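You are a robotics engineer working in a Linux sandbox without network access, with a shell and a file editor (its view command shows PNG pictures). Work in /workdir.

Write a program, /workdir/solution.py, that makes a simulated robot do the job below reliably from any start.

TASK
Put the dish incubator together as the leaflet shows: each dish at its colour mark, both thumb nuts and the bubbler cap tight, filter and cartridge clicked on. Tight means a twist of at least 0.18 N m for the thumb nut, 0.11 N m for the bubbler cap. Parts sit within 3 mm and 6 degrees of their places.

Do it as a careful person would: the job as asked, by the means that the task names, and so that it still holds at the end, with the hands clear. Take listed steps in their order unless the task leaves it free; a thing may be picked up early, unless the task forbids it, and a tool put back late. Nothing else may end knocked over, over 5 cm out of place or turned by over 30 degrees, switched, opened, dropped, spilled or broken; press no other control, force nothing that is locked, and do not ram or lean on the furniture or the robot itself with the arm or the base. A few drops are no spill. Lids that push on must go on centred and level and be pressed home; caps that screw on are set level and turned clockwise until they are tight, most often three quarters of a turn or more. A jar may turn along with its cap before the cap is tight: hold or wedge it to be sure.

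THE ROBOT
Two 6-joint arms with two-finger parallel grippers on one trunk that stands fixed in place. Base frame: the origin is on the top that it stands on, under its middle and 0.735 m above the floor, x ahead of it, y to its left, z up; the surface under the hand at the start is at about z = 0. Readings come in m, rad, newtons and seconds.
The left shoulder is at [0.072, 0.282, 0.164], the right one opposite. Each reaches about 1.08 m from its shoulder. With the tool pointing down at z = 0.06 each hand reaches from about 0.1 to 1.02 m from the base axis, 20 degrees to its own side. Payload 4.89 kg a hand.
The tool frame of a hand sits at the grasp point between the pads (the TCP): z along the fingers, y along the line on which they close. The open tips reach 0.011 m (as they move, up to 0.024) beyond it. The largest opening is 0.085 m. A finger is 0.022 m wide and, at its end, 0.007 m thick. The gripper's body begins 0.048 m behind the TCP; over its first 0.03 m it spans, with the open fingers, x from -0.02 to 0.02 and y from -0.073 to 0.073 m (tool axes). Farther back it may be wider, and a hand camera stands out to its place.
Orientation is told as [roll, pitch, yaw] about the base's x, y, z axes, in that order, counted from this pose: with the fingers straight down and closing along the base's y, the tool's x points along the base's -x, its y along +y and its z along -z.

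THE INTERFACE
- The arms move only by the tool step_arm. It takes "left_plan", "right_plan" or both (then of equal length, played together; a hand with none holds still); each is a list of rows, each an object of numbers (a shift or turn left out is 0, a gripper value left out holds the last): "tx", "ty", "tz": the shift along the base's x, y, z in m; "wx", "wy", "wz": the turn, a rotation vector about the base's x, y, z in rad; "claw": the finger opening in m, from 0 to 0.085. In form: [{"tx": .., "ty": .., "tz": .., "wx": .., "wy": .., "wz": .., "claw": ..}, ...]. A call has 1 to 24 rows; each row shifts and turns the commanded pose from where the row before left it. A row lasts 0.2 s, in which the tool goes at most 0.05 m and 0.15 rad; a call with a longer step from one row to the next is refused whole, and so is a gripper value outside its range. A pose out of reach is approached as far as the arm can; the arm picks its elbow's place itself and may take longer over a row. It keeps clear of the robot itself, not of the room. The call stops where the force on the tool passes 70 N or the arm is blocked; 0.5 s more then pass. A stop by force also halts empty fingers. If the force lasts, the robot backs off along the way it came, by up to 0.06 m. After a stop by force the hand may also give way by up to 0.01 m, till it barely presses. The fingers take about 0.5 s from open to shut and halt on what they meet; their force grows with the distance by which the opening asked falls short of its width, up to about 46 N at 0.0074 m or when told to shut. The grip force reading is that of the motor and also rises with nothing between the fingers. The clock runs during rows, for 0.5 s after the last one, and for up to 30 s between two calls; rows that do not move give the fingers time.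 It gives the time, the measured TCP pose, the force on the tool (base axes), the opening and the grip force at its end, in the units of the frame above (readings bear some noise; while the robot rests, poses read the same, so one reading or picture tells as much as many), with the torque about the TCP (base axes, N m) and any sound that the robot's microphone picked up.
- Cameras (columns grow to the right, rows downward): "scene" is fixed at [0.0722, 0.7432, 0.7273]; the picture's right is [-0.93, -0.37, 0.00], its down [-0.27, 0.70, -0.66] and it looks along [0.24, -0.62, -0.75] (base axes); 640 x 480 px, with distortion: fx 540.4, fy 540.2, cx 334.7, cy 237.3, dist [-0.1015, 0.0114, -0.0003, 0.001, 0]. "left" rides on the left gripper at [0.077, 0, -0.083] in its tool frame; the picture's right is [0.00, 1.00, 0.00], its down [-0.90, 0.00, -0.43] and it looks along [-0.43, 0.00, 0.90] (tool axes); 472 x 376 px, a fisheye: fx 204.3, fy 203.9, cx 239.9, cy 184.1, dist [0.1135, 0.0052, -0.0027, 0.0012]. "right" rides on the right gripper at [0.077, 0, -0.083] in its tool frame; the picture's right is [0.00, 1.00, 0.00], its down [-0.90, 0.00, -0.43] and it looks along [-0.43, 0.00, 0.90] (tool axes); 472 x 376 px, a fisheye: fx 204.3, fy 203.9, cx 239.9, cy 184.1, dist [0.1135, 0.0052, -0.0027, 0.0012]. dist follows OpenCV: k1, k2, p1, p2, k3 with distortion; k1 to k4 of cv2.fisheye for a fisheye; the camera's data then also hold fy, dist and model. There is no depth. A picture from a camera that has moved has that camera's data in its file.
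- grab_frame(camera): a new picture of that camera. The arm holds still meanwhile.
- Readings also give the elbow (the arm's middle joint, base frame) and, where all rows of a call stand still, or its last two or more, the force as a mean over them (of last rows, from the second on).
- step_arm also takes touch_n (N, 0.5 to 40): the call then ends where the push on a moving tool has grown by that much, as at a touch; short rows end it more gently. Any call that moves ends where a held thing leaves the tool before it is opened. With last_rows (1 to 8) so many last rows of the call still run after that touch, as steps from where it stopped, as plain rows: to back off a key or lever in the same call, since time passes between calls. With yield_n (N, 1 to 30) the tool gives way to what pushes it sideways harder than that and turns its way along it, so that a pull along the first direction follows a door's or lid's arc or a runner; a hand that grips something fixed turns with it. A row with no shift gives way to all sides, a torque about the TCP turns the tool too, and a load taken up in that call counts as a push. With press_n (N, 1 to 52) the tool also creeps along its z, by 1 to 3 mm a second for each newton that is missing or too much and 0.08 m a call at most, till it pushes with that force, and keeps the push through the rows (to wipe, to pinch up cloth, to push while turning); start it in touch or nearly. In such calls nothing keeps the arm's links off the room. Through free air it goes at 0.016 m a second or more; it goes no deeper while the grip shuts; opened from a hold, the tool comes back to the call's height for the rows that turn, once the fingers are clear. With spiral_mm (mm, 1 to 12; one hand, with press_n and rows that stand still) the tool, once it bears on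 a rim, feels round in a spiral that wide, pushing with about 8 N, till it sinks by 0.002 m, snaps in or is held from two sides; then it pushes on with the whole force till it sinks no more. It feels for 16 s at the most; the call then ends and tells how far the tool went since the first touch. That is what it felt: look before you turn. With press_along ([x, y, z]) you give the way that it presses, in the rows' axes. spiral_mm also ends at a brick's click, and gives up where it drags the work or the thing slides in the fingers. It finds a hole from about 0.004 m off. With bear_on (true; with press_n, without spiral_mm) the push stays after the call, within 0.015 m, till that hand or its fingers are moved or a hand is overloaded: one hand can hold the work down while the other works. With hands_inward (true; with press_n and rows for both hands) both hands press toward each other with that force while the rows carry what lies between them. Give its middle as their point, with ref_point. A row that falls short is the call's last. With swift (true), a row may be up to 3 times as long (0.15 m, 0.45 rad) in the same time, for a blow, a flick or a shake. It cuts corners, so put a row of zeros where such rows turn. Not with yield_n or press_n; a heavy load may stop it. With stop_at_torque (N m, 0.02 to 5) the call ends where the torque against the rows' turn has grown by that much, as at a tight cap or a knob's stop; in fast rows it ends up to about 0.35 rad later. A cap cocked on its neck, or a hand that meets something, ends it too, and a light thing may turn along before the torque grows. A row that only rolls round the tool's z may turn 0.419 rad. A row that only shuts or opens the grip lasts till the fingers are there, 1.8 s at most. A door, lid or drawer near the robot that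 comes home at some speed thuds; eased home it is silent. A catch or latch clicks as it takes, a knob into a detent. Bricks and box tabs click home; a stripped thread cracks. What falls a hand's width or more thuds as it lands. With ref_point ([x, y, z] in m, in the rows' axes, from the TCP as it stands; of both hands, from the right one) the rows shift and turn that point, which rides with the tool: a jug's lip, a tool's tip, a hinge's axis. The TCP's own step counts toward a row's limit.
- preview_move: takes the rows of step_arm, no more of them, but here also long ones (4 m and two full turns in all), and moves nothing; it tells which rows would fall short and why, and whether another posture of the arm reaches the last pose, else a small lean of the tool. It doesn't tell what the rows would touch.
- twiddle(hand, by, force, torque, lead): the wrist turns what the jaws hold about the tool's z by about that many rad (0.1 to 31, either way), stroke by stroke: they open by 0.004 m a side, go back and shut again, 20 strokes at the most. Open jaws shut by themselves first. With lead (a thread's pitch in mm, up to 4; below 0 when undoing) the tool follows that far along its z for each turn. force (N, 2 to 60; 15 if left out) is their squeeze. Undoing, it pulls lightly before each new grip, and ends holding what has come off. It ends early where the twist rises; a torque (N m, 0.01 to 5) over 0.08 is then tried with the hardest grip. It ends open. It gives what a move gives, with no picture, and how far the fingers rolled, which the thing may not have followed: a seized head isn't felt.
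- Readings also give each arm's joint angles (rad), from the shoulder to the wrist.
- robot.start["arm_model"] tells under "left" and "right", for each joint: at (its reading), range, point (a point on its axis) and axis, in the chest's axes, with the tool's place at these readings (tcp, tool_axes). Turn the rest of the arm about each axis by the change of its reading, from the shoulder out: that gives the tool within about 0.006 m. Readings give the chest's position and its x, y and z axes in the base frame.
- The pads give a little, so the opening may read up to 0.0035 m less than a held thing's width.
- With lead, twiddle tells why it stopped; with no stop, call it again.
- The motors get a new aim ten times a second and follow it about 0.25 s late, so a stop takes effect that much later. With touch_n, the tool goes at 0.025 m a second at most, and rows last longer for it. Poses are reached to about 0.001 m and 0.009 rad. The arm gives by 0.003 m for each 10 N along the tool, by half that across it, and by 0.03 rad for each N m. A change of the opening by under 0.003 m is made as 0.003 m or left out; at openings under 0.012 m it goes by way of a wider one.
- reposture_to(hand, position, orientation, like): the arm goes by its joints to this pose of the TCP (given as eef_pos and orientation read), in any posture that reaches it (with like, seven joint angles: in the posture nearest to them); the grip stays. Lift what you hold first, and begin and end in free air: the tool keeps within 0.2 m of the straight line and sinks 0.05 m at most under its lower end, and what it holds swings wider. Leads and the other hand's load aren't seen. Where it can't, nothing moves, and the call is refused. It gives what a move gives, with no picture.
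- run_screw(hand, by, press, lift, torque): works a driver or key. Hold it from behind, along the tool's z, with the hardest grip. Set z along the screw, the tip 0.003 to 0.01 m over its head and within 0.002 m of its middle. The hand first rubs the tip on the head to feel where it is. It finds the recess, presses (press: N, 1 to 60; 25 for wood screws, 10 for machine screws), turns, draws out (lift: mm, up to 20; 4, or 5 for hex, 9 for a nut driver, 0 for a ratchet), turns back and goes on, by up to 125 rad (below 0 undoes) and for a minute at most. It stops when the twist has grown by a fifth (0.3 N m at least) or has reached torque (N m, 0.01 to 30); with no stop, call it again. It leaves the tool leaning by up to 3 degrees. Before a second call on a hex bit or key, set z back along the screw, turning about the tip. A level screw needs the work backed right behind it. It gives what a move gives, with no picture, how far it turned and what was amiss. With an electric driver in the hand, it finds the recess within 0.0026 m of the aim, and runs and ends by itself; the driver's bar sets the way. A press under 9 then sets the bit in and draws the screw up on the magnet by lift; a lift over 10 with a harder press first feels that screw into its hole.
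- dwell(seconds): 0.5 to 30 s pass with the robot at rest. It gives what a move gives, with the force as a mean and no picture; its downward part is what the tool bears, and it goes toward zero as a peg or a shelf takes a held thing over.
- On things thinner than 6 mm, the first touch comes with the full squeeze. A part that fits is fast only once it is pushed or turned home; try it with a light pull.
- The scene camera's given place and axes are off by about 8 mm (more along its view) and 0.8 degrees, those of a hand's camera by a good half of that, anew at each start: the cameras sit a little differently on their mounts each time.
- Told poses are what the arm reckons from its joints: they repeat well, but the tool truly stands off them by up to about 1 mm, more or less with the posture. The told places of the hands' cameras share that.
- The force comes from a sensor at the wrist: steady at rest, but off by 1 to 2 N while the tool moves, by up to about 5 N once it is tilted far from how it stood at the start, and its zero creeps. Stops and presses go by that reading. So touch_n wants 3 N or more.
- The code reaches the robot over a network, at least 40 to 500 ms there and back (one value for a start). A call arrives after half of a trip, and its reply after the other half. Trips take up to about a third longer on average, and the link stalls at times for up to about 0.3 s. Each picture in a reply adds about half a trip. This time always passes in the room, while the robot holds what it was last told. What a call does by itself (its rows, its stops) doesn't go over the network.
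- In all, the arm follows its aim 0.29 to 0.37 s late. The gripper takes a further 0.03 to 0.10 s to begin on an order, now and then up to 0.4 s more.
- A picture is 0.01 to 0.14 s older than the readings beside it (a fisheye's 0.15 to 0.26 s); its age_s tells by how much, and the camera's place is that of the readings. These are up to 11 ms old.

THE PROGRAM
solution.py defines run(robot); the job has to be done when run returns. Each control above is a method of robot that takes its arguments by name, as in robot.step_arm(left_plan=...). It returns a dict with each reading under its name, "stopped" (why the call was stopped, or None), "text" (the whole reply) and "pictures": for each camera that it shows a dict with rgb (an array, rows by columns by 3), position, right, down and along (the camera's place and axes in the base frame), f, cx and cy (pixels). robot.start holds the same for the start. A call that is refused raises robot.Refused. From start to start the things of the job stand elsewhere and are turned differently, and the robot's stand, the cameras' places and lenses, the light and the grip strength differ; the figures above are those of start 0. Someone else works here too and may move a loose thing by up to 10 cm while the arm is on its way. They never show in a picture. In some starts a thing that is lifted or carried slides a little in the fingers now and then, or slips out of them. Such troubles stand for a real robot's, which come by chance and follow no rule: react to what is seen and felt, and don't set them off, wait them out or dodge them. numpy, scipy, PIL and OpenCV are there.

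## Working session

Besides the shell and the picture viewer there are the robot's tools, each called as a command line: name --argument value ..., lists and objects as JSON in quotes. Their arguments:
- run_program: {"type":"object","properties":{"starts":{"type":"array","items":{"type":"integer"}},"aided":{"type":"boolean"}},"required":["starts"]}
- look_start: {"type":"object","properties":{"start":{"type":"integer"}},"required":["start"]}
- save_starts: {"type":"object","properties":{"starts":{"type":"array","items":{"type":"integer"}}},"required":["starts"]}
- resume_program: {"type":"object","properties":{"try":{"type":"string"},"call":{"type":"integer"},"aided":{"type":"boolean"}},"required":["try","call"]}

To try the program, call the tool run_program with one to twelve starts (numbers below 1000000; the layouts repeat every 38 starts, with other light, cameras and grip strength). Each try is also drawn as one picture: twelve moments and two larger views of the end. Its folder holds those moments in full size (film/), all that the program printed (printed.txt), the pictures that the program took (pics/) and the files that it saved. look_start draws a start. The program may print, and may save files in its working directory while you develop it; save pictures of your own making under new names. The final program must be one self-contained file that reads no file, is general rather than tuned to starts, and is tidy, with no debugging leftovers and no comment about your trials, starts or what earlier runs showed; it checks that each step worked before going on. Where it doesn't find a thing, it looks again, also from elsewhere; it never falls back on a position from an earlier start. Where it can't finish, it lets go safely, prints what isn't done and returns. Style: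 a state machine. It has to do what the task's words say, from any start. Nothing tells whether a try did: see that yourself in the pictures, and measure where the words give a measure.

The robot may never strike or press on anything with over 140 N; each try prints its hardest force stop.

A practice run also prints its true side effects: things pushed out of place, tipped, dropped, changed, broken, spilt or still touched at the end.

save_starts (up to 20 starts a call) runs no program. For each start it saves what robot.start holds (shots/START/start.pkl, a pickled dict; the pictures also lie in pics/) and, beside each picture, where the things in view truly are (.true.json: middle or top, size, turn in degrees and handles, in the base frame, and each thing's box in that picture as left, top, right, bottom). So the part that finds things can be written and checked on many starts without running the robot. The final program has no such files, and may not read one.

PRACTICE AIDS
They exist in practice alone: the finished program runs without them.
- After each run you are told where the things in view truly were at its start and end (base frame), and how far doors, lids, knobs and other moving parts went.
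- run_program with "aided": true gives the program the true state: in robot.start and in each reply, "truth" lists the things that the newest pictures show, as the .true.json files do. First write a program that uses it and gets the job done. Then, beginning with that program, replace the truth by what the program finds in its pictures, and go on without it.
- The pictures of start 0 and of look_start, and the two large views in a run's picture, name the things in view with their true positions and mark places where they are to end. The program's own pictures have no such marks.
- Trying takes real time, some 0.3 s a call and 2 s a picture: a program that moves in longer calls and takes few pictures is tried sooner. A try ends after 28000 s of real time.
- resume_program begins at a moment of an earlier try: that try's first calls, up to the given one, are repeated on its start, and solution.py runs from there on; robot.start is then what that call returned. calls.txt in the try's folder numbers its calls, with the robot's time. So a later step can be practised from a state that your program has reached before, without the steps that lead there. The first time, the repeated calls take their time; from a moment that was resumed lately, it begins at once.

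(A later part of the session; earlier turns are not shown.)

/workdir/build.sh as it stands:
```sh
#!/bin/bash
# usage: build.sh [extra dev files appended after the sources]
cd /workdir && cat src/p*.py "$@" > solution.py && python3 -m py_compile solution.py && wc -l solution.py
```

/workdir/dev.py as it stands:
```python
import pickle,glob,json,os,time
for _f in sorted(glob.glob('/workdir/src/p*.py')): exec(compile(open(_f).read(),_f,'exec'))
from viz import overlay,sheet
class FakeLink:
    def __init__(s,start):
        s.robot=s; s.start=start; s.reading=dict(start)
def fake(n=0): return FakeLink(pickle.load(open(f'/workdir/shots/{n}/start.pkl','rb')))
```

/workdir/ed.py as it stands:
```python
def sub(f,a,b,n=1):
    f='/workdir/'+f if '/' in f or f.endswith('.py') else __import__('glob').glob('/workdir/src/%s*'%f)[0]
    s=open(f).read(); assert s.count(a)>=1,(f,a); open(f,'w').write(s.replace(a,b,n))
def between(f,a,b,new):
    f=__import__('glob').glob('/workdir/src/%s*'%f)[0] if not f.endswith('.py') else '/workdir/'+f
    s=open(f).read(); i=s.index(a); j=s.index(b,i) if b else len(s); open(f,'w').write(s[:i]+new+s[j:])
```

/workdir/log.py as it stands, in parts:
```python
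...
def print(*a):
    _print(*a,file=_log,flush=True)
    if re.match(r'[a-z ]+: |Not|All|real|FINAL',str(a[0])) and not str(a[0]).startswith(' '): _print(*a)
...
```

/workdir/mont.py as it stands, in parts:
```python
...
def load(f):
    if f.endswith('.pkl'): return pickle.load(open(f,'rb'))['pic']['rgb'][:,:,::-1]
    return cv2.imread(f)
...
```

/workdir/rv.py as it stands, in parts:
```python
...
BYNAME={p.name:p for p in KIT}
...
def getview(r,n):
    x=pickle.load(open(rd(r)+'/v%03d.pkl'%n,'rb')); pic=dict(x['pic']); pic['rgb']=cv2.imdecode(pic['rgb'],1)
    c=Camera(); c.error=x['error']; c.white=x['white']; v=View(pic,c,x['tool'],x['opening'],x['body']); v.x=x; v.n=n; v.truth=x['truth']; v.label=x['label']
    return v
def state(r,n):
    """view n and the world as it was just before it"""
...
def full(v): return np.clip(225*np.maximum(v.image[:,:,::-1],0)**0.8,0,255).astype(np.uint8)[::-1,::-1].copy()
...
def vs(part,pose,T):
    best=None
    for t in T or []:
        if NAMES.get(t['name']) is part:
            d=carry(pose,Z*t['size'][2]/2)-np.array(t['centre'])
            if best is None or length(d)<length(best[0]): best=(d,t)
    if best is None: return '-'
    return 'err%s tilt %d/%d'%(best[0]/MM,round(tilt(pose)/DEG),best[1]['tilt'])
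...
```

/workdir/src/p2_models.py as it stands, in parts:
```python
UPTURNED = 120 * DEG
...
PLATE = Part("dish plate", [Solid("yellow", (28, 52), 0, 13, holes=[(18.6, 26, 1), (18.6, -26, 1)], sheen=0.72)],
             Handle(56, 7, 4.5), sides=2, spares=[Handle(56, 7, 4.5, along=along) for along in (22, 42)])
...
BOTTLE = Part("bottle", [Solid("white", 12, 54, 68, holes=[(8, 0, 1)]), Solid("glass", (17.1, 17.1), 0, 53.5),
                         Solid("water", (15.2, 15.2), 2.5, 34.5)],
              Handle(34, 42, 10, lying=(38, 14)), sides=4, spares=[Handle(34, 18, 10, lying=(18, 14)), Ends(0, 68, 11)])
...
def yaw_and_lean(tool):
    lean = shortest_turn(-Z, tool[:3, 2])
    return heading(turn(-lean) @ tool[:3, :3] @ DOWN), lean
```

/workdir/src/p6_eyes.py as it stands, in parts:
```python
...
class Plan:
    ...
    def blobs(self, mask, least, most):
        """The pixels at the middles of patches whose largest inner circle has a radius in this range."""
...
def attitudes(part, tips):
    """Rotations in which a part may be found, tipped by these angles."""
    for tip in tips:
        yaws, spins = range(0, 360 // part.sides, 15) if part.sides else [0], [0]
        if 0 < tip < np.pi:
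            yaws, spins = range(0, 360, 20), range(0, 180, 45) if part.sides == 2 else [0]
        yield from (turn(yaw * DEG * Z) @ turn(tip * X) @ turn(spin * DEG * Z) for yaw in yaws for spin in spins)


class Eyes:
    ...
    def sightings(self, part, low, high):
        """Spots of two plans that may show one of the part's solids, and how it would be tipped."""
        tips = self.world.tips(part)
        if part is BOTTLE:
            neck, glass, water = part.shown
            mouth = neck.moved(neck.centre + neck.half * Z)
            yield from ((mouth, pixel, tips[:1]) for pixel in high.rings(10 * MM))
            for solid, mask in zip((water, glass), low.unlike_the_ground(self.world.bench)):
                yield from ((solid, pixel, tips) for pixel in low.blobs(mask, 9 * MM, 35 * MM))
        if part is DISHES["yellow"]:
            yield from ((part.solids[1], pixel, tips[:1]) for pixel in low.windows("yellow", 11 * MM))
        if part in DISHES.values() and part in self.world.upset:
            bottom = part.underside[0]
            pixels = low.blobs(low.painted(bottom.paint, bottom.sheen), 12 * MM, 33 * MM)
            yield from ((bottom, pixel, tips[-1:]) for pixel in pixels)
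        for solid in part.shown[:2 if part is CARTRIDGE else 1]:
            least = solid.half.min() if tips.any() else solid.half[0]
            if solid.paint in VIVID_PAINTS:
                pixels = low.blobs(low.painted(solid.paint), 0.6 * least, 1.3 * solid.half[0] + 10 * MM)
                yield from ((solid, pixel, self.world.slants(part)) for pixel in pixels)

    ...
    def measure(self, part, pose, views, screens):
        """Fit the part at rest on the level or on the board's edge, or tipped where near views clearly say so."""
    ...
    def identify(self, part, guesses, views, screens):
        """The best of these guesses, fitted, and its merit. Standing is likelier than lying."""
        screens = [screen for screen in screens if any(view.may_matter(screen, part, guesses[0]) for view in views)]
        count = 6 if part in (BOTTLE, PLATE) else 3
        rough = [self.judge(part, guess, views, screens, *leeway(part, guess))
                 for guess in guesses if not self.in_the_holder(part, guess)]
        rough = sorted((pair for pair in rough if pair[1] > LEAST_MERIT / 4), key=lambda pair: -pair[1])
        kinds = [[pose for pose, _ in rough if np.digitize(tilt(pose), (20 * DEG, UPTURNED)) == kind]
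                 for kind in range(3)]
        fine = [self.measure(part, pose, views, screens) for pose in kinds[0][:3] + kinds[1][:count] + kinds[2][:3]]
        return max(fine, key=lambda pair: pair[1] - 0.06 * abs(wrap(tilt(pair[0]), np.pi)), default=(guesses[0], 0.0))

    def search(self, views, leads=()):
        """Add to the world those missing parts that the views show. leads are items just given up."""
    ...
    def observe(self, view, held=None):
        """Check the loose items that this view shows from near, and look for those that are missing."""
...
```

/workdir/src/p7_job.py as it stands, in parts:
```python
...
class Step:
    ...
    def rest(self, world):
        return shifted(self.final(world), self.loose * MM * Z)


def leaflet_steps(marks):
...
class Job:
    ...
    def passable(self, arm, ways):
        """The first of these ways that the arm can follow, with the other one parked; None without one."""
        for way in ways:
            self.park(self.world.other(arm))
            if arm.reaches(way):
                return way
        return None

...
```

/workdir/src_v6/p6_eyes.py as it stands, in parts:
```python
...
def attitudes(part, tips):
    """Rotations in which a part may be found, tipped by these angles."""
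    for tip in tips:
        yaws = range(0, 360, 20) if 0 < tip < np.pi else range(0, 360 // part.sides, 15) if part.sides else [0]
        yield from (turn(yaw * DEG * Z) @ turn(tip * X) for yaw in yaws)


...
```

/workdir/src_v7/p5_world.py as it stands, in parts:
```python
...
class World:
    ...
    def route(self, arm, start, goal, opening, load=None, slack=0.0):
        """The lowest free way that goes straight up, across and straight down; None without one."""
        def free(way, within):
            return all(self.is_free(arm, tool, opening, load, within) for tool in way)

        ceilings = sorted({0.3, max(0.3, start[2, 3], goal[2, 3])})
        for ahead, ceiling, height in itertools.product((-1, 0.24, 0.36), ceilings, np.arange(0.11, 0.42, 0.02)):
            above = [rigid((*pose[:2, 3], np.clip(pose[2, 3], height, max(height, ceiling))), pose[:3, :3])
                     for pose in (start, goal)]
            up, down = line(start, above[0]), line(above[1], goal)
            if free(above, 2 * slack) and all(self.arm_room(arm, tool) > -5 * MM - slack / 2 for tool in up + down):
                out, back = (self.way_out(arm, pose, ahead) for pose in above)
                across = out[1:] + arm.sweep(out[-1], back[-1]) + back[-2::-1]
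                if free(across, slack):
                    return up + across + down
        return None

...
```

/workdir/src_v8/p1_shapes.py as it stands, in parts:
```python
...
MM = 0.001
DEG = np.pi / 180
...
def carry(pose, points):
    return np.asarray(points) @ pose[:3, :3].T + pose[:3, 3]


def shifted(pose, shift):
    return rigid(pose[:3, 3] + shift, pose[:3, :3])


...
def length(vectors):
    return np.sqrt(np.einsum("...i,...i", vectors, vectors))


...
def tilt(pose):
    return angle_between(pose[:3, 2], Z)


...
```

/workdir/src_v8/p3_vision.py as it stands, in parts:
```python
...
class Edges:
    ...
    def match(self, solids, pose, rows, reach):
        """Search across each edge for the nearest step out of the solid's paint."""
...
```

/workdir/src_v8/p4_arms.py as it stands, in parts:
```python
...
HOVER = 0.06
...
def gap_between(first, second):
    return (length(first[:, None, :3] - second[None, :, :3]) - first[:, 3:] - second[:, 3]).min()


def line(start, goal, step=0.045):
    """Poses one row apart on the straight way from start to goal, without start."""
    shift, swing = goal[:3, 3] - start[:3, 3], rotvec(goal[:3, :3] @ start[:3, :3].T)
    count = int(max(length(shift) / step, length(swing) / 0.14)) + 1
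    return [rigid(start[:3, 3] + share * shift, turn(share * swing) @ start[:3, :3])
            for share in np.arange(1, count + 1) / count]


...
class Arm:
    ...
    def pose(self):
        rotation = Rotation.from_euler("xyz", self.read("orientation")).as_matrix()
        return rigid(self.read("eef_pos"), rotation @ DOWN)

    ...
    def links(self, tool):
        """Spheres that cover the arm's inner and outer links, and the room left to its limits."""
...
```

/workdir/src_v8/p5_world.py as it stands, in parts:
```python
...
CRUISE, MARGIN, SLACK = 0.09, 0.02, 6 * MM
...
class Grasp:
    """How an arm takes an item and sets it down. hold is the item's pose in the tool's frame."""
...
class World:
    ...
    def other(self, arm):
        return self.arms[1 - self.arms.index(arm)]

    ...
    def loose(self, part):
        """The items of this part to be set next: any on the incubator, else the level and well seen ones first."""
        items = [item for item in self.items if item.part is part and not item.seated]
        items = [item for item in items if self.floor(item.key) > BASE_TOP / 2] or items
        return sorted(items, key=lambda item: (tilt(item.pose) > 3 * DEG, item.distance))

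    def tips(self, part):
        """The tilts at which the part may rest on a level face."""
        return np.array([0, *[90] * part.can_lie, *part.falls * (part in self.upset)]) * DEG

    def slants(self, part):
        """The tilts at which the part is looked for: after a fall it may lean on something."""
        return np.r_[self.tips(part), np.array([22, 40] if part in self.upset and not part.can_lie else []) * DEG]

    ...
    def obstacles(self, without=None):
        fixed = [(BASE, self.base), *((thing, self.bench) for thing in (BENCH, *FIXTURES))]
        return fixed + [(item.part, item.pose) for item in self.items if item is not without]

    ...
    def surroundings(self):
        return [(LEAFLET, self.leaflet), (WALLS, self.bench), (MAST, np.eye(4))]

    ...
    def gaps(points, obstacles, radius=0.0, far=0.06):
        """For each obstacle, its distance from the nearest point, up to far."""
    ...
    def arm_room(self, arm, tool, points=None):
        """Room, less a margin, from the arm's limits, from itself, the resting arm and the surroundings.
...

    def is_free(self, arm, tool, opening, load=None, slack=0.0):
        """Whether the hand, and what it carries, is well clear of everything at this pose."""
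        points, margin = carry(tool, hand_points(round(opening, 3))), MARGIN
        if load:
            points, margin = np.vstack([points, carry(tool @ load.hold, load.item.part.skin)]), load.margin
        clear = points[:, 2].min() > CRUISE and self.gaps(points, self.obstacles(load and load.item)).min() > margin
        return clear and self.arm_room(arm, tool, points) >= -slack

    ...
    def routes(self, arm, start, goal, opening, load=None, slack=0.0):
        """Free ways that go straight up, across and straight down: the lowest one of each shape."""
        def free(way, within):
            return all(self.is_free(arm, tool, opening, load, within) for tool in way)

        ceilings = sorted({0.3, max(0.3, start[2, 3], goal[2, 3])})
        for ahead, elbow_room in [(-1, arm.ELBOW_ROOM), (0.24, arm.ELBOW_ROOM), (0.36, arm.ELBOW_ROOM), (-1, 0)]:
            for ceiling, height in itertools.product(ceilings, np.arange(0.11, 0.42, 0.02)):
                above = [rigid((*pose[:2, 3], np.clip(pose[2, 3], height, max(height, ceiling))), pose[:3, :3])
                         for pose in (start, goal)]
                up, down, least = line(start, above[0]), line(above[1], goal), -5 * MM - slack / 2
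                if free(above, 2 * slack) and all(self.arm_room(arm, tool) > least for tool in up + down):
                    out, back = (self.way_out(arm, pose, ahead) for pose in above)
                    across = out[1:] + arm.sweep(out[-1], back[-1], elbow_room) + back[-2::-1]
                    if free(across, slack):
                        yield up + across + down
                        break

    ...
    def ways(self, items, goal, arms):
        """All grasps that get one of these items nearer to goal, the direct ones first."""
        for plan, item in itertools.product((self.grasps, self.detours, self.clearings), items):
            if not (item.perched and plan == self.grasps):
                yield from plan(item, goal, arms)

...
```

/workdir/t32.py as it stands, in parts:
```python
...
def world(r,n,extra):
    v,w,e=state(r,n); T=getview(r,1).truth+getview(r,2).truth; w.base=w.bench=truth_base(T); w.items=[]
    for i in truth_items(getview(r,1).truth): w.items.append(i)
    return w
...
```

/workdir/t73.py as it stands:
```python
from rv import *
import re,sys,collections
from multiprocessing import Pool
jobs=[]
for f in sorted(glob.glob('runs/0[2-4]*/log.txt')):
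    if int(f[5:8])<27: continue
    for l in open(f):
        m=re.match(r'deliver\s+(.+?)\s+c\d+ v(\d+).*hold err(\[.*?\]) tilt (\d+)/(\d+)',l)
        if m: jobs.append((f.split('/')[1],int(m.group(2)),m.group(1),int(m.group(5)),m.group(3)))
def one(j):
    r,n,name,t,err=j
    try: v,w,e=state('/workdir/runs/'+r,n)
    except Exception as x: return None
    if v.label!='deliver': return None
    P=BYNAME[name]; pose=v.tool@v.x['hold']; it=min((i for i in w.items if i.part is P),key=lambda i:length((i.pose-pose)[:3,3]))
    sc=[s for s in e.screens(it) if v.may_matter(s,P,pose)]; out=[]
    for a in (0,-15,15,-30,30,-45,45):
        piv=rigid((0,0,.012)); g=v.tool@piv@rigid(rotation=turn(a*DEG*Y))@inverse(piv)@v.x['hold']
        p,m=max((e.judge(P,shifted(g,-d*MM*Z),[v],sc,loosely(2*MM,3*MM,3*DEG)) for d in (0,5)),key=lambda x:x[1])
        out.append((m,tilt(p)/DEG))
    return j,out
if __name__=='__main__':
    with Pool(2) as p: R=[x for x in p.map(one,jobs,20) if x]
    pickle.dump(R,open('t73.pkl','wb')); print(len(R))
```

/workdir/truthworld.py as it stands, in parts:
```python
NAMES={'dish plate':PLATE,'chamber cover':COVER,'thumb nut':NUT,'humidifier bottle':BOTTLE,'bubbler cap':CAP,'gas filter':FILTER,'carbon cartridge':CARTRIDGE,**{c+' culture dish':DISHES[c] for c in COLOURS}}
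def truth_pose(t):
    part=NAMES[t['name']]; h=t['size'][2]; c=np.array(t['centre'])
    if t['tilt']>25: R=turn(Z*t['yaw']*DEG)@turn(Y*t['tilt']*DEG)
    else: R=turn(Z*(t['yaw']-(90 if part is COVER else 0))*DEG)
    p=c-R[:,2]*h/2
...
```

View /workdir/view/a.png

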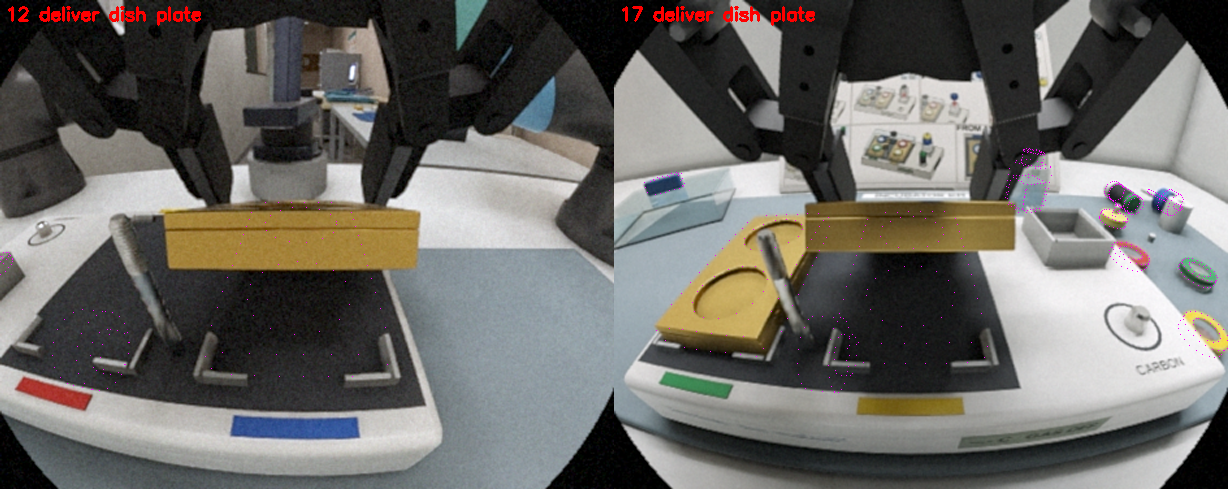

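```bash
cd /workdir && cat > t78.py <<'E'
from rv import *
for r,n,name in [('030_start148',12,'dish plate'),('034_start186',12,'dish plate'),('038_start224',17,'dish plate'),('046_start190',71,'cartridge'),('027_start76',35,'cover')]:
    v,w,e=state(r,n); P=BYNAME[name]; a=getview(r,n-1); tool=shifted(a.tool,-HOVER*Z); pose=tool@v.x['hold']; it=min((i for i in w.items if i.part is P),key=lambda i:length((i.pose-pose)[:3,3]))
    arm=[x for x in w.arms if x.side==v.x['side']][0]; o=w.other(arm)
    print(r,arm.side,it.pose[:3,3]/MM)
    for dz in range(0,200,25):
        pts=carry(shifted(it.pose,dz*MM*Z),P.skin); b=np.c_[pts,np.zeros(len(pts))]
        print('  ',dz,'own %.0f other %.0f'%(gap_between(b,arm.links(shifted(tool,dz*MM*Z))[0])/MM,gap_between(b,np.vstack(o.links(o.rest)[:2]))/MM),w.gaps(pts,w.surroundings())/MM,'%.0f'%(w.gaps(pts,w.obstacles(it)).min()/MM))
E
python3 t78.py
```

```text
030_start148 right [228.3  58.3  76. ]
   0 own 331 other 200 [60. 60. 60.] 12
   25 own 322 other 194 [60. 60. 60.] 12
   50 own 313 other 190 [60. 60. 60.] 29
   75 own 303 other 189 [60. 60. 60.] 52
   100 own 293 other 189 [60. 60. 60.] 60
   125 own 284 other 192 [60. 60. 60.] 60
   150 own 274 other 197 [60. 60. 60.] 60
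   175 own 263 other 205 [60. 60. 60.] 60
034_start186 right [227.6  57.8  77.1]
   0 own 332 other 201 [60. 60. 60.] 12
   25 own 322 other 194 [60. 60. 60.] 12
   50 own 314 other 190 [60. 60. 60.] 30
   75 own 304 other 189 [60. 60. 60.] 53
   100 own 295 other 190 [60. 60. 60.] 60
   125 own 285 other 192 [60. 60. 60.] 60
   150 own 276 other 198 [60. 60. 60.] 60
   175 own 265 other 205 [60. 60. 60.] 60
038_start224 right [229.7  58.3  48. ]
   0 own 352 other 211 [60. 60. 60.] -3
   25 own 341 other 202 [60. 60. 60.] 12
   50 own 331 other 196 [60. 60. 60.] 12
   75 own 322 other 192 [60. 60. 60.] 27
   100 own 312 other 190 [60. 60. 60.] 49
   125 own 302 other 190 [60. 60. 60.] 60
   150 own 291 other 192 [60. 60. 60.] 60
   175 own 281 other 197 [60. 60. 60.] 60
046_start190 right [244.6 -18.8  84.9]
   0 own 269 other 295 [60. 60. 60.] 27
   25 own 263 other 294 [60. 60. 60.] 41
   50 own 259 other 294 [60. 60. 60.] 43
   75 own 254 other 294 [60. 60. 60.] 47
   100 own 250 other 295 [60. 60. 60.] 60
   125 own 247 other 297 [60. 60. 60.] 60
   150 own 244 other 301 [60. 60. 60.] 60
   175 own 242 other 307 [60. 60. 60.] 60
027_start76 left [272.1 135.3  91.2]
   0 own 102 other 323 [60. 60. 60.] 3
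   25 own 98 other 322 [60. 60. 60.] 14
   50 own 97 other 321 [60. 60. 60.] 39
   75 own 97 other 321 [60. 60. 60.] 60
   100 own 100 other 323 [60. 60. 60.] 60
   125 own 107 other 326 [60. 60. 60.] 60
   150 own 118 other 330 [60. 60. 60.] 60
   175 own 131 other 336 [60. 60. 60.] 60
```

```bash
cd /workdir && sed -i 's/    print(r,arm.side,it.pose/    it.pose=pose; print(r,arm.side,it.pose/' t78.py && python3 t78.py
```

```text
030_start148 right [144.2 266.6   7.9]
   0 own 494 other 76 [60. 60. 60.] -0
   25 own 486 other 75 [60. 60. 60.] 25
   50 own 478 other 54 [60. 60. 60.] 50
   75 own 470 other 34 [60. 60. 60.] 60
   100 own 461 other 17 [60. 60. 60.] 60
   125 own 452 other 5 [60. 60. 60.] 60
   150 own 443 other 2 [60. 60. 60.] 60
   175 own 432 other 6 [60. 60. 60.] 60
034_start186 right [142.7 265.9   8.3]
   0 own 497 other 75 [60. 60. 60.] 0
   25 own 489 other 74 [60. 60. 60.] 25
   50 own 481 other 53 [60. 60. 60.] 50
   75 own 473 other 33 [60. 60. 60.] 60
   100 own 465 other 16 [60. 60. 60.] 60
   125 own 456 other 4 [60. 60. 60.] 60
   150 own 447 other 1 [60. 60. 60.] 60
   175 own 437 other 5 [60. 60. 60.] 60
038_start224 right [145.4 266.7   7.5]
   0 own 496 other 75 [60. 60. 60.] -1
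   25 own 488 other 75 [60. 60. 60.] 24
   50 own 480 other 55 [60. 60. 60.] 49
   75 own 472 other 36 [60. 60. 60.] 60
   100 own 463 other 19 [60. 60. 60.] 60
   125 own 454 other 7 [60. 60. 60.] 60
   150 own 445 other 3 [60. 60. 60.] 60
   175 own 435 other 7 [60. 60. 60.] 60
046_start190 right [ 339.  -109.8   21.2]
   0 own 327 other 447 [60. 60. 60.] 0
   25 own 319 other 441 [60. 60. 60.] 25
   50 own 312 other 436 [60. 60. 60.] 48
   75 own 307 other 432 [60. 60. 60.] 60
   100 own 301 other 430 [60. 60. 60.] 60
   125 own 295 other 428 [60. 60. 60.] 60
   150 own 289 other 428 [60. 60. 60.] 60
   175 own 284 other 429 [60. 60. 60.] 60
027_start76 left [374.  295.6   8.2]
   0 own 187 other 525 [60. 60. 60.] -15
   25 own 186 other 520 [60. 60. 60.] -11
   50 own 186 other 516 [60. 60. 60.] 6
   75 own 186 other 513 [60. 60. 60.] 24
   100 own 185 other 512 [60. 60. 60.] 45
   125 own 184 other 511 [60. 60. 60.] 60
   150 own 184 other 511 [60. 60. 60.] 60
   175 own 185 other 512 [60. 60. 60.] 60
```

```bash
cd /workdir && python3 - <<'E'
from ed import *
sub('p5','''    def is_free(self, arm, tool, opening, load=None, slack=0.0):''','''    def load_room(self, load, tool):
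        """Room, less a margin, between what the hand carries and the arms' links."""
        if not load:
            return np.inf
        other, skin = self.other(load.arm), carry(tool @ load.hold, load.item.part.skin[::3])
        links = np.vstack([load.arm.links(tool)[0], *other.links(other.rest)[:2]])
        return gap_between(np.c_[skin, np.full(len(skin), MARGIN)], links)

    def is_free(self, arm, tool, opening, load=None, slack=0.0):''')
sub('p5','''return clear and self.arm_room(arm, tool, points) >= -slack''','''return clear and min(self.arm_room(arm, tool, points), self.load_room(load, tool)) >= -slack''')
sub('p5','''        ceilings = sorted(''','''        def passable(way):
            return all(min(self.arm_room(arm, tool), self.load_room(load, tool)) > -5 * MM - slack / 2 for tool in way)

        ceilings = sorted(''')
sub('p5','''                up, down, least = line(start, above[0]), line(above[1], goal), -5 * MM - slack / 2
                if free(above, 2 * slack) and all(self.arm_room(arm, tool) > least for tool in up + down):''','''                up, down = line(start, above[0]), line(above[1], goal)
                if free(above, 2 * slack) and passable(up + down):''')
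E
cat > t79.py <<'E'
# every recorded delivery: is there still a direct route from the pick to the place?
from rv import *
import re
from multiprocessing import Pool
from t73 import jobs
def one(j):
    r,n,name,t,err=j
    if int(r[:3])<30: return
    try: v,w,e=state('/workdir/runs/'+r,n); a=getview('/workdir/runs/'+r,n-1)
    except Exception: return
    if v.label!='deliver' or a.label!='approach': return
    P=BYNAME[name]; tool=shifted(a.tool,-HOVER*Z); hp=v.tool@v.x['hold']; it=min((i for i in w.items if i.part is P),key=lambda i:length((i.pose-hp)[:3,3]))
    arm=[x for x in w.arms if x.side==v.x['side']][0]; g=Grasp(arm,it,P.handle,v.x['hold'])
    room=min(w.load_room(g,shifted(tool,z*Z)) for z in np.arange(0,.2,.02))
    if room<0.005:
        way=next(w.routes(arm,tool,v.tool,P.handle.width,g),None)
        return r,int(r.split('start')[1])%38,name,arm.side,'%.0f'%(room/MM),way and '%.2f'%max(p[2,3] for p in way)
if __name__=='__main__':
    with Pool(2) as p:
        for x in p.map(one,jobs,20):
            if x: print(*x)
E
OMP_NUM_THREADS=1 python3 t79.py
```

```text
030_start148 34 dish plate right -18 None
032_start125 11 dish plate right 4 0.15
034_start186 34 dish plate right -19 None
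038_start163 11 dish plate right 3 0.15
038_start224 34 dish plate right -17 None
```

```bash
cd /workdir && cat > t80.py <<'E'
from rv import *
def ok(w,g):
    a=g.arm; s=SLACK*g.aside; th=any(w.routes(a,a.rest,g.pick.tool,g.pick.opening,slack=s)); g.in_reach=th
    return th and next(w.routes(a,g.pick.tool,g.place.tool,g.handle.width,g,s),None)
for r,n,k in [('038_start224',16,1),('034_start186',11,0)]:
    v,w,e=state(r,n); s=leaflet_steps(e.marks)[k]; t=time.time()
    print([(i.pose[:3,3]/MM,round(tilt(i.pose)/DEG)) for i in w.loose(PLATE)])
    for g in w.ways(w.loose(PLATE),s.rest(w),w.arms):
        way=ok(w,g)
        if way: print(r,g.arm.side,g.item.pose[:3,3]/MM,g.aside,g.handle.along,length(yaw_and_lean(g.pick.tool)[1])/DEG,g.place.tool[:3,3],max(p[2,3] for p in way),min(w.load_room(g,p) for p in way),time.time()-t); break
E
python3 t80.py
```

```text
[(array([145. , 266.6,   8. ]), 0)]
038_start224 right [145.  266.6   8. ] True 0.042 0.0 [0.2 0.2 0. ] 0.13 -0.00032493209525186195 3.363748788833618
[(array([143.3, 266.3,   8. ]), 0), (array([397.2, 166.8,   8. ]), 0)]
034_start186 left [397.2 166.8   8. ] False 0.0 8.534797268753355e-07 [0.2 0.1 0.1] 0.15000000000000002 0.23939574713599338 2.471463441848755
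```

```bash
cd /workdir && awk '/^inspect  bottle|^seek     bottle/{p=1} p' runs/046_start197/log.txt | grep -v preview | cut -c1-150 | head -36; cat > t81.py <<'E'
from rv import *
import sys
r=sys.argv[1]
for n in range(int(sys.argv[3]),int(sys.argv[4])):
    v=getview(r,n); x=getview(r,n+1).x
    print(n,v.label,v.eye/MM,[(vs(BYNAME[a],p,v.truth),round(d,2)) for a,p,s,d,_ in x['items'] if a==sys.argv[2]])
E
python3 t81.py 046_start197 bottle 52 70
```

```text
inspect  bottle      c323 v50 t906 r2549 cpu1.9 
bottle: it is no longer where it was seen
recover  bottle      c323 v51 t906 r2549 cpu0.0 
seek     bottle      c329 v51 t917 r2571 cpu4.2 
inspect  bottle      c332 v53 t924 r2585 cpu2.3 
plan     bottle      c332 v54 t924 r2586 cpu0.3 
bottle: neither hand can take it
recover  bottle      c332 v54 t924 r2586 cpu0.0 
seek     bottle      c338 v54 t934 r2605 cpu2.7 
inspect  bottle      c341 v56 t938 r2614 cpu2.9 
plan     bottle      c345 v57 t948 r2630 cpu2.5 left lean 0/0 gap 6.1/7.1 aside True
approach bottle      c350 v57 t957 r2647 cpu1.3 err[ -4.7  -4.  -20.9] tilt 90/18 yaw -0
bottle: it is no longer where it was seen
recover  bottle      c351 v58 t960 r2651 cpu0.0 
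seek     bottle      c357 v58 t972 r2675 cpu3.4 
inspect  bottle      c360 v59 t981 r2694 cpu2.6 
plan     bottle      c362 v60 t981 r2698 cpu0.3 right lean 0/0 gap 9.9/9.9 aside False
approach bottle      c366 v60 t990 r2714 cpu3.6 err[ 11.7 274.   43.9] tilt 0/18 yaw 44
bottle: it is no longer where it was seen
recover  bottle      c366 v61 t990 r2714 cpu0.0 
inspect  bottle      c370 v61 t1000 r2737 cpu2.9 
bottle: it is no longer where it was seen
recover  bottle      c370 v62 t1000 r2737 cpu0.0 
seek     bottle      c373 v62 t1006 r2748 cpu1.5 
inspect  bottle      c376 v63 t1012 r2762 cpu2.5 
plan     bottle      c378 v64 t1012 r2768 cpu1.2 right lean 4/15 gap 9.4/9.9 aside False
approach bottle      c382 v64 t1022 r2779 cpu2.4 err[-0.2  1.3 -0.4] tilt 19/18 yaw -3
grip     bottle      c385 v65 t1030 r2794 cpu0.0 w 34.8
deliver  bottle      c388 v65 t1037 r2811 cpu0.9 hold err[-0.4  1.2 -1.2] tilt 0/2 yaw -1 base[-0.7  0.3]
     feel True [-0.2  0.4 -0. ] F [0.6 1.3 1.2]
seat     bottle      c394 v66 t1051 r2858 cpu0.0 
     settle bottle m 0.49 d[ 0.4 -1.  -0. ] a0.9 err[-0.3  0.2  0. ] tilt 0/0 yaw 2 base[-0.7  0.3]
check    bottle      c395 v66 t1051 r2859 cpu0.1 
inspect  bubbler cap c399 v67 t1056 r2869 cpu0.7 
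plan     bubbler cap c403 v68 t1062 r2878 cpu0.6 left lean 45/45 gap 3.3/10.0 aside False
approach bubbler cap c407 v68 t1069 r2891 cpu1.2 err[ 0.1  0.6 -0. ] tilt 90/90 yaw 0
52 seek [ 219.1 -280.8  304.4] [('err[ 76.6  26.8 -20.9] tilt 90/18', np.float64(0.32))]
53 inspect [ 343.1 -316.9  224.3] []
54 seek [ 358.  -319.8  303.5] []
55 seek [ 347.  -308.   303.5] [('err[ -4.7  -4.  -20.9] tilt 90/18', np.float64(0.3))]
56 inspect [ 265.1 -320.5  223.9] [('err[ -4.7  -4.  -20.9] tilt 90/18', np.float64(0.3))]
57 approach [ 320.3 -267.6  172.3] []
58 seek [ 255.2 -374.6  304. ] [('err[ 13.1 269.2  43.9] tilt 0/18', np.float64(0.37))]
59 inspect [306.3 -76.9 224.1] [('err[ 11.7 274.   43.9] tilt 0/18', np.float64(0.12))]
60 approach [220.2 -76.1 247.2] [('err[ 62.   60.2 -12.9] tilt 90/18', np.float64(0.31))]
61 inspect [ 337.6 -252.2  224.4] []
62 seek [ 326.  -245.1  303.6] [('err[1.  0.8 0.4] tilt 17/18', np.float64(0.26))]
63 inspect [ 264.  -327.4  224.1] [('err[-0.5  0.8 -0.4] tilt 18/18', np.float64(0.16))]
64 approach [ 239.2 -406.   199.3] [('err[-16.4 324.2  86.8] tilt 0/18', np.float64(0.16))]
65 deliver [255.5 -57.  249.5] [('err[ -0.7   1.2 -44. ] tilt 0/2', inf)]
66 check [255.1 -58.2 266.7] [('err[-0.4  0.7  0. ] tilt 0/0', inf)]
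67 inspect [ 362.9 -239.7  222.9] [('err[-0.4  0.7  0. ] tilt 0/0', inf)]
68 approach [ 250.9 -247.5   98.9] [('err[-0.4  0.7  0. ] tilt 0/0', inf)]
69 deliver [265.2 -20.2 313.6] [('err[1.2 0.1 0. ] tilt 0/0', inf)]
```

```bash
cd /workdir && python3 t81.py 046_start197 bottle 48 52; RAW=1 python3 rv.py 046_start197 50 56 57
```

```text
48 deliver [167.1 203.9 240.6] [('err[-0.5  2.1  0.3] tilt 14/14', np.float64(0.19))]
49 check [168.6 204.2 266.5] [('err[-0.5  2.1  0.3] tilt 14/14', np.float64(0.19))]
50 inspect [ 267.8 -323.4  223.9] []
51 seek [ 268.4 -342.6  303.3] []
```

View /workdir/view/a.png

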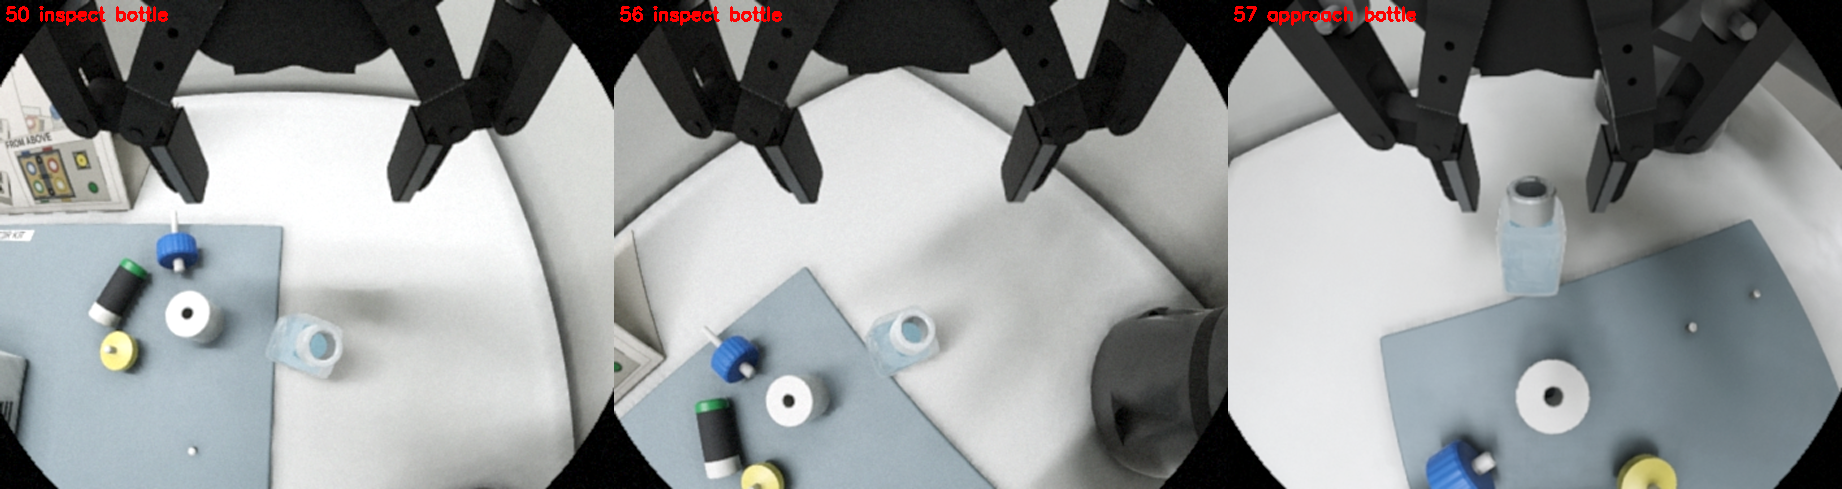

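```bash
cd /workdir && cat > t82.py <<'E'
from rv import *
r='046_start197'
for n in (50,51,52,53,54,55,56,57,58,61,62):
    v,w,e=state(r,n); t=time.time()
    if n>50: w.upset.add(BOTTLE)
    e.observe(v); a=[vs(BOTTLE,i.pose,v.truth) for i in w.loose(BOTTLE)]
    v,w,e=state(r,n); w.upset.add(BOTTLE); w.items=[i for i in w.items if i.part is not BOTTLE]; e.search([v])
    print(n,a,[vs(BOTTLE,i.pose,v.truth) for i in w.loose(BOTTLE)],'%.1f'%(time.time()-t))
E
python3 t82.py; cp -r src src_tmp; python3 - <<'E'
from ed import *
sub('p5','''        """The tilts at which the part is looked for: after a fall it may lean on something."""
        return np.r_[self.tips(part), np.array([22, 40] if part in self.upset and not part.can_lie else []) * DEG]''',
'''        """The tilts at which the part is looked for: once it has been missed, it may lean on something."""
        leans = [17] if part is BOTTLE else [] if part.can_lie else [22, 40]
        return np.r_[self.tips(part), np.array(leans * (part in self.upset)) * DEG]''')
sub('p6','''range(0, 180, 45) if part.sides == 2 else [0]''','''range(0, 360 // part.sides, 45) if part.sides == 2 or (part.sides and tip < 20 * DEG) else [0]''')
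sub('p6','''        tips = self.world.tips(part)
        if part is BOTTLE:''','''        tips, slants = self.world.tips(part), self.world.slants(part)
        if part is BOTTLE:''')
sub('p6','''((mouth, pixel, tips[:1]) for''','''((mouth, pixel, slants[slants < 45 * DEG]) for''')
sub('p6','''((solid, pixel, tips) for pixel in low.blobs(mask''','''((solid, pixel, slants) for pixel in low.blobs(mask''')
sub('p6','''((solid, pixel, self.world.slants(part)) for pixel in pixels)''','''((solid, pixel, slants) for pixel in pixels)''')
E
python3 t82.py
```

```text
50 [] [] 3.9
51 [] [] 3.0
52 ['err[ 76.6  26.8 -20.9] tilt 90/18'] ['err[ 76.6  26.8 -20.9] tilt 90/18'] 5.6
53 ['err[ 94.   22.5 -20.9] tilt 90/18'] ['err[ 94.   22.5 -20.9] tilt 90/18'] 4.8
54 [] [] 3.8
55 ['err[ -4.7  -4.  -20.9] tilt 90/18'] ['err[ -4.7  -4.  -20.9] tilt 90/18'] 2.1
56 ['err[ -4.7  -4.  -20.9] tilt 90/18'] [] 3.2
57 [] [] 2.9
58 ['err[ 13.1 269.2  43.9] tilt 0/18'] ['err[ 13.1 269.2  43.9] tilt 0/18'] 7.5
61 [] [] 4.7
62 ['err[1.  0.8 0.4] tilt 17/18'] ['err[1.  0.8 0.4] tilt 17/18'] 3.2
50 [] ['err[0.  1.4 1.3] tilt 19/18'] 5.8
51 ['err[0.  0.8 0.5] tilt 18/18'] ['err[0.  0.8 0.5] tilt 18/18'] 7.8
52 ['err[-0.1  1.2 -0.7] tilt 18/18'] ['err[-0.1  1.2 -0.7] tilt 18/18'] 13.2
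53 ['err[ 94.   22.5 -20.9] tilt 90/18'] ['err[ 94.   22.5 -20.9] tilt 90/18'] 10.0
54 ['err[-0.6  1.4  0.2] tilt 19/18'] ['err[-0.6  1.4  0.2] tilt 19/18'] 9.1
55 ['err[-0.4  0.4 -0.5] tilt 18/18'] ['err[-0.4  0.4 -0.5] tilt 18/18'] 5.0
56 ['err[-0.5  1.1 -0.1] tilt 18/18'] ['err[-0.5  1.  -0. ] tilt 18/18'] 6.3
57 ['err[0.6 0.7 0.3] tilt 17/18'] ['err[0.6 0.7 0.2] tilt 17/18'] 6.7
58 ['err[ 0.8 -1.4  2.2] tilt 16/18'] ['err[ 0.8 -1.4  2.2] tilt 16/18'] 16.2
61 ['err[1.6 1.5 1.8] tilt 17/18'] ['err[1.6 1.5 1.8] tilt 17/18'] 9.8
62 ['err[1.4 1.7 1.3] tilt 19/18'] ['err[1.4 1.7 1.3] tilt 19/18'] 6.0
```

```bash
cd /workdir && python3 - <<'E'
from ed import *
sub('p6','''            yaws, spins = range(0, 360, 20), range(0, 360 // part.sides, 45) if part.sides == 2 or (part.sides and tip < 20 * DEG) else [0]
''','''            yaws = range(0, 360, 20)
            spins = range(0, 360 // part.sides, 45) if part.sides and tip < 45 * DEG else [0]
''')
sub('p6','''        kinds = [[pose for pose, _ in rough if np.digitize(tilt(pose), (20 * DEG, UPTURNED)) == kind]
                 for kind in range(3)]
        fine = [self.measure(part, pose, views, screens) for pose in kinds[0][:3] + kinds[1][:count] + kinds[2][:3]]
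''','''        kinds = [[pose for pose, _ in rough if np.digitize(tilt(pose), (10 * DEG, 20 * DEG, UPTURNED)) == kind][:most]
                 for kind, most in enumerate((3, 3, 6 if part in (BOTTLE, PLATE) else 3, 3))]
        fine = [self.measure(part, pose, views, screens) for poses in kinds for pose in poses]
''')
sub('p6','''        count = 6 if part in (BOTTLE, PLATE) else 3
''','')
E
cat > t83.py <<'E'
from rv import *
import re
from multiprocessing import Pool
jobs=[]
for f in sorted(glob.glob('runs/04[36]*/log.txt')+glob.glob('runs/038*/log.txt')):
    for l in open(f):
        m=re.match(r'inspect\s+bottle\s+c\d+ v(\d+)',l)
        if m: jobs.append((f.split('/')[1],int(m.group(1)))); break
def one(j):
    out=[]
    for up in (0,1):
        v,w,e=state(*j); w.items=[i for i in w.items if i.part is not BOTTLE]
        if up: w.upset.add(BOTTLE)
        e.search([v]); out.append([vs(BOTTLE,i.pose,v.truth) for i in w.loose(BOTTLE)])
    return j,out
if __name__=='__main__':
    with Pool(2) as p:
        R=p.map(one,jobs)
    for j,o in R:
        if o[0]!=o[1] or not o[0]: print(j,o)
    print(len(R))
E
OMP_NUM_THREADS=1 python3 t83.py; rm -rf src_tmp
```

```text
('038_start158', 48) [['err[-0.2  0.7 -0. ] tilt 0/0'], ['err[-0.1  0.7 -0. ] tilt 0/0']]
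('038_start159', 50) [[], ['err[-0.6  1.4 -0. ] tilt 18/18']]
('038_start160', 50) [['err[ 0.3  0.8 -0. ] tilt 0/0'], ['err[ 0.4  0.7 -0. ] tilt 0/0']]
('038_start162', 51) [['err[-0.4  0.4 -0. ] tilt 0/0'], ['err[-0.3  0.4 -0. ] tilt 0/0']]
('038_start167', 48) [['err[1.  0.4 0. ] tilt 0/0'], ['err[0.9 0.4 0. ] tilt 0/0']]
('038_start168', 48) [['err[-0.1 -0.5 -0. ] tilt 0/0'], ['err[ 0.1 -0.5 -0. ] tilt 0/0']]
('043_start173', 52) [['err[ 1.7  0.3 -0. ] tilt 0/0'], ['err[ 1.7  0.1 -0. ] tilt 0/0']]
('043_start177', 49) [['err[-0.2  0.5  0. ] tilt 0/0'], ['err[-0.4  0.5  0. ] tilt 0/0']]
('043_start188', 48) [['err[-0.6  0.3 -0. ] tilt 0/0'], ['err[-0.7  0.3 -0. ] tilt 0/0']]
('046_start181', 65) [['err[-0.8  0.3 -0. ] tilt 0/0'], ['err[-0.6  0.4 -0. ] tilt 0/0']]
('046_start190', 55) [['err[ 2.3 -2.5  1.7] tilt 6/0'], ['err[ 9.1 -1.7  3.8] tilt 17/0']]
('046_start195', 48) [['err[-0.2  0.3 -0. ] tilt 0/0'], ['err[-0.2  0.4 -0. ] tilt 0/0']]
('046_start196', 51) [['err[-0.4  0.5 -0. ] tilt 0/0'], ['err[-0.3  0.5 -0. ] tilt 0/0']]
('046_start197', 50) [[], ['err[0.  1.4 1.3] tilt 19/18']]
35
```

```bash
cd /workdir && ./build.sh log.py
```

```text
2294 solution.py
```

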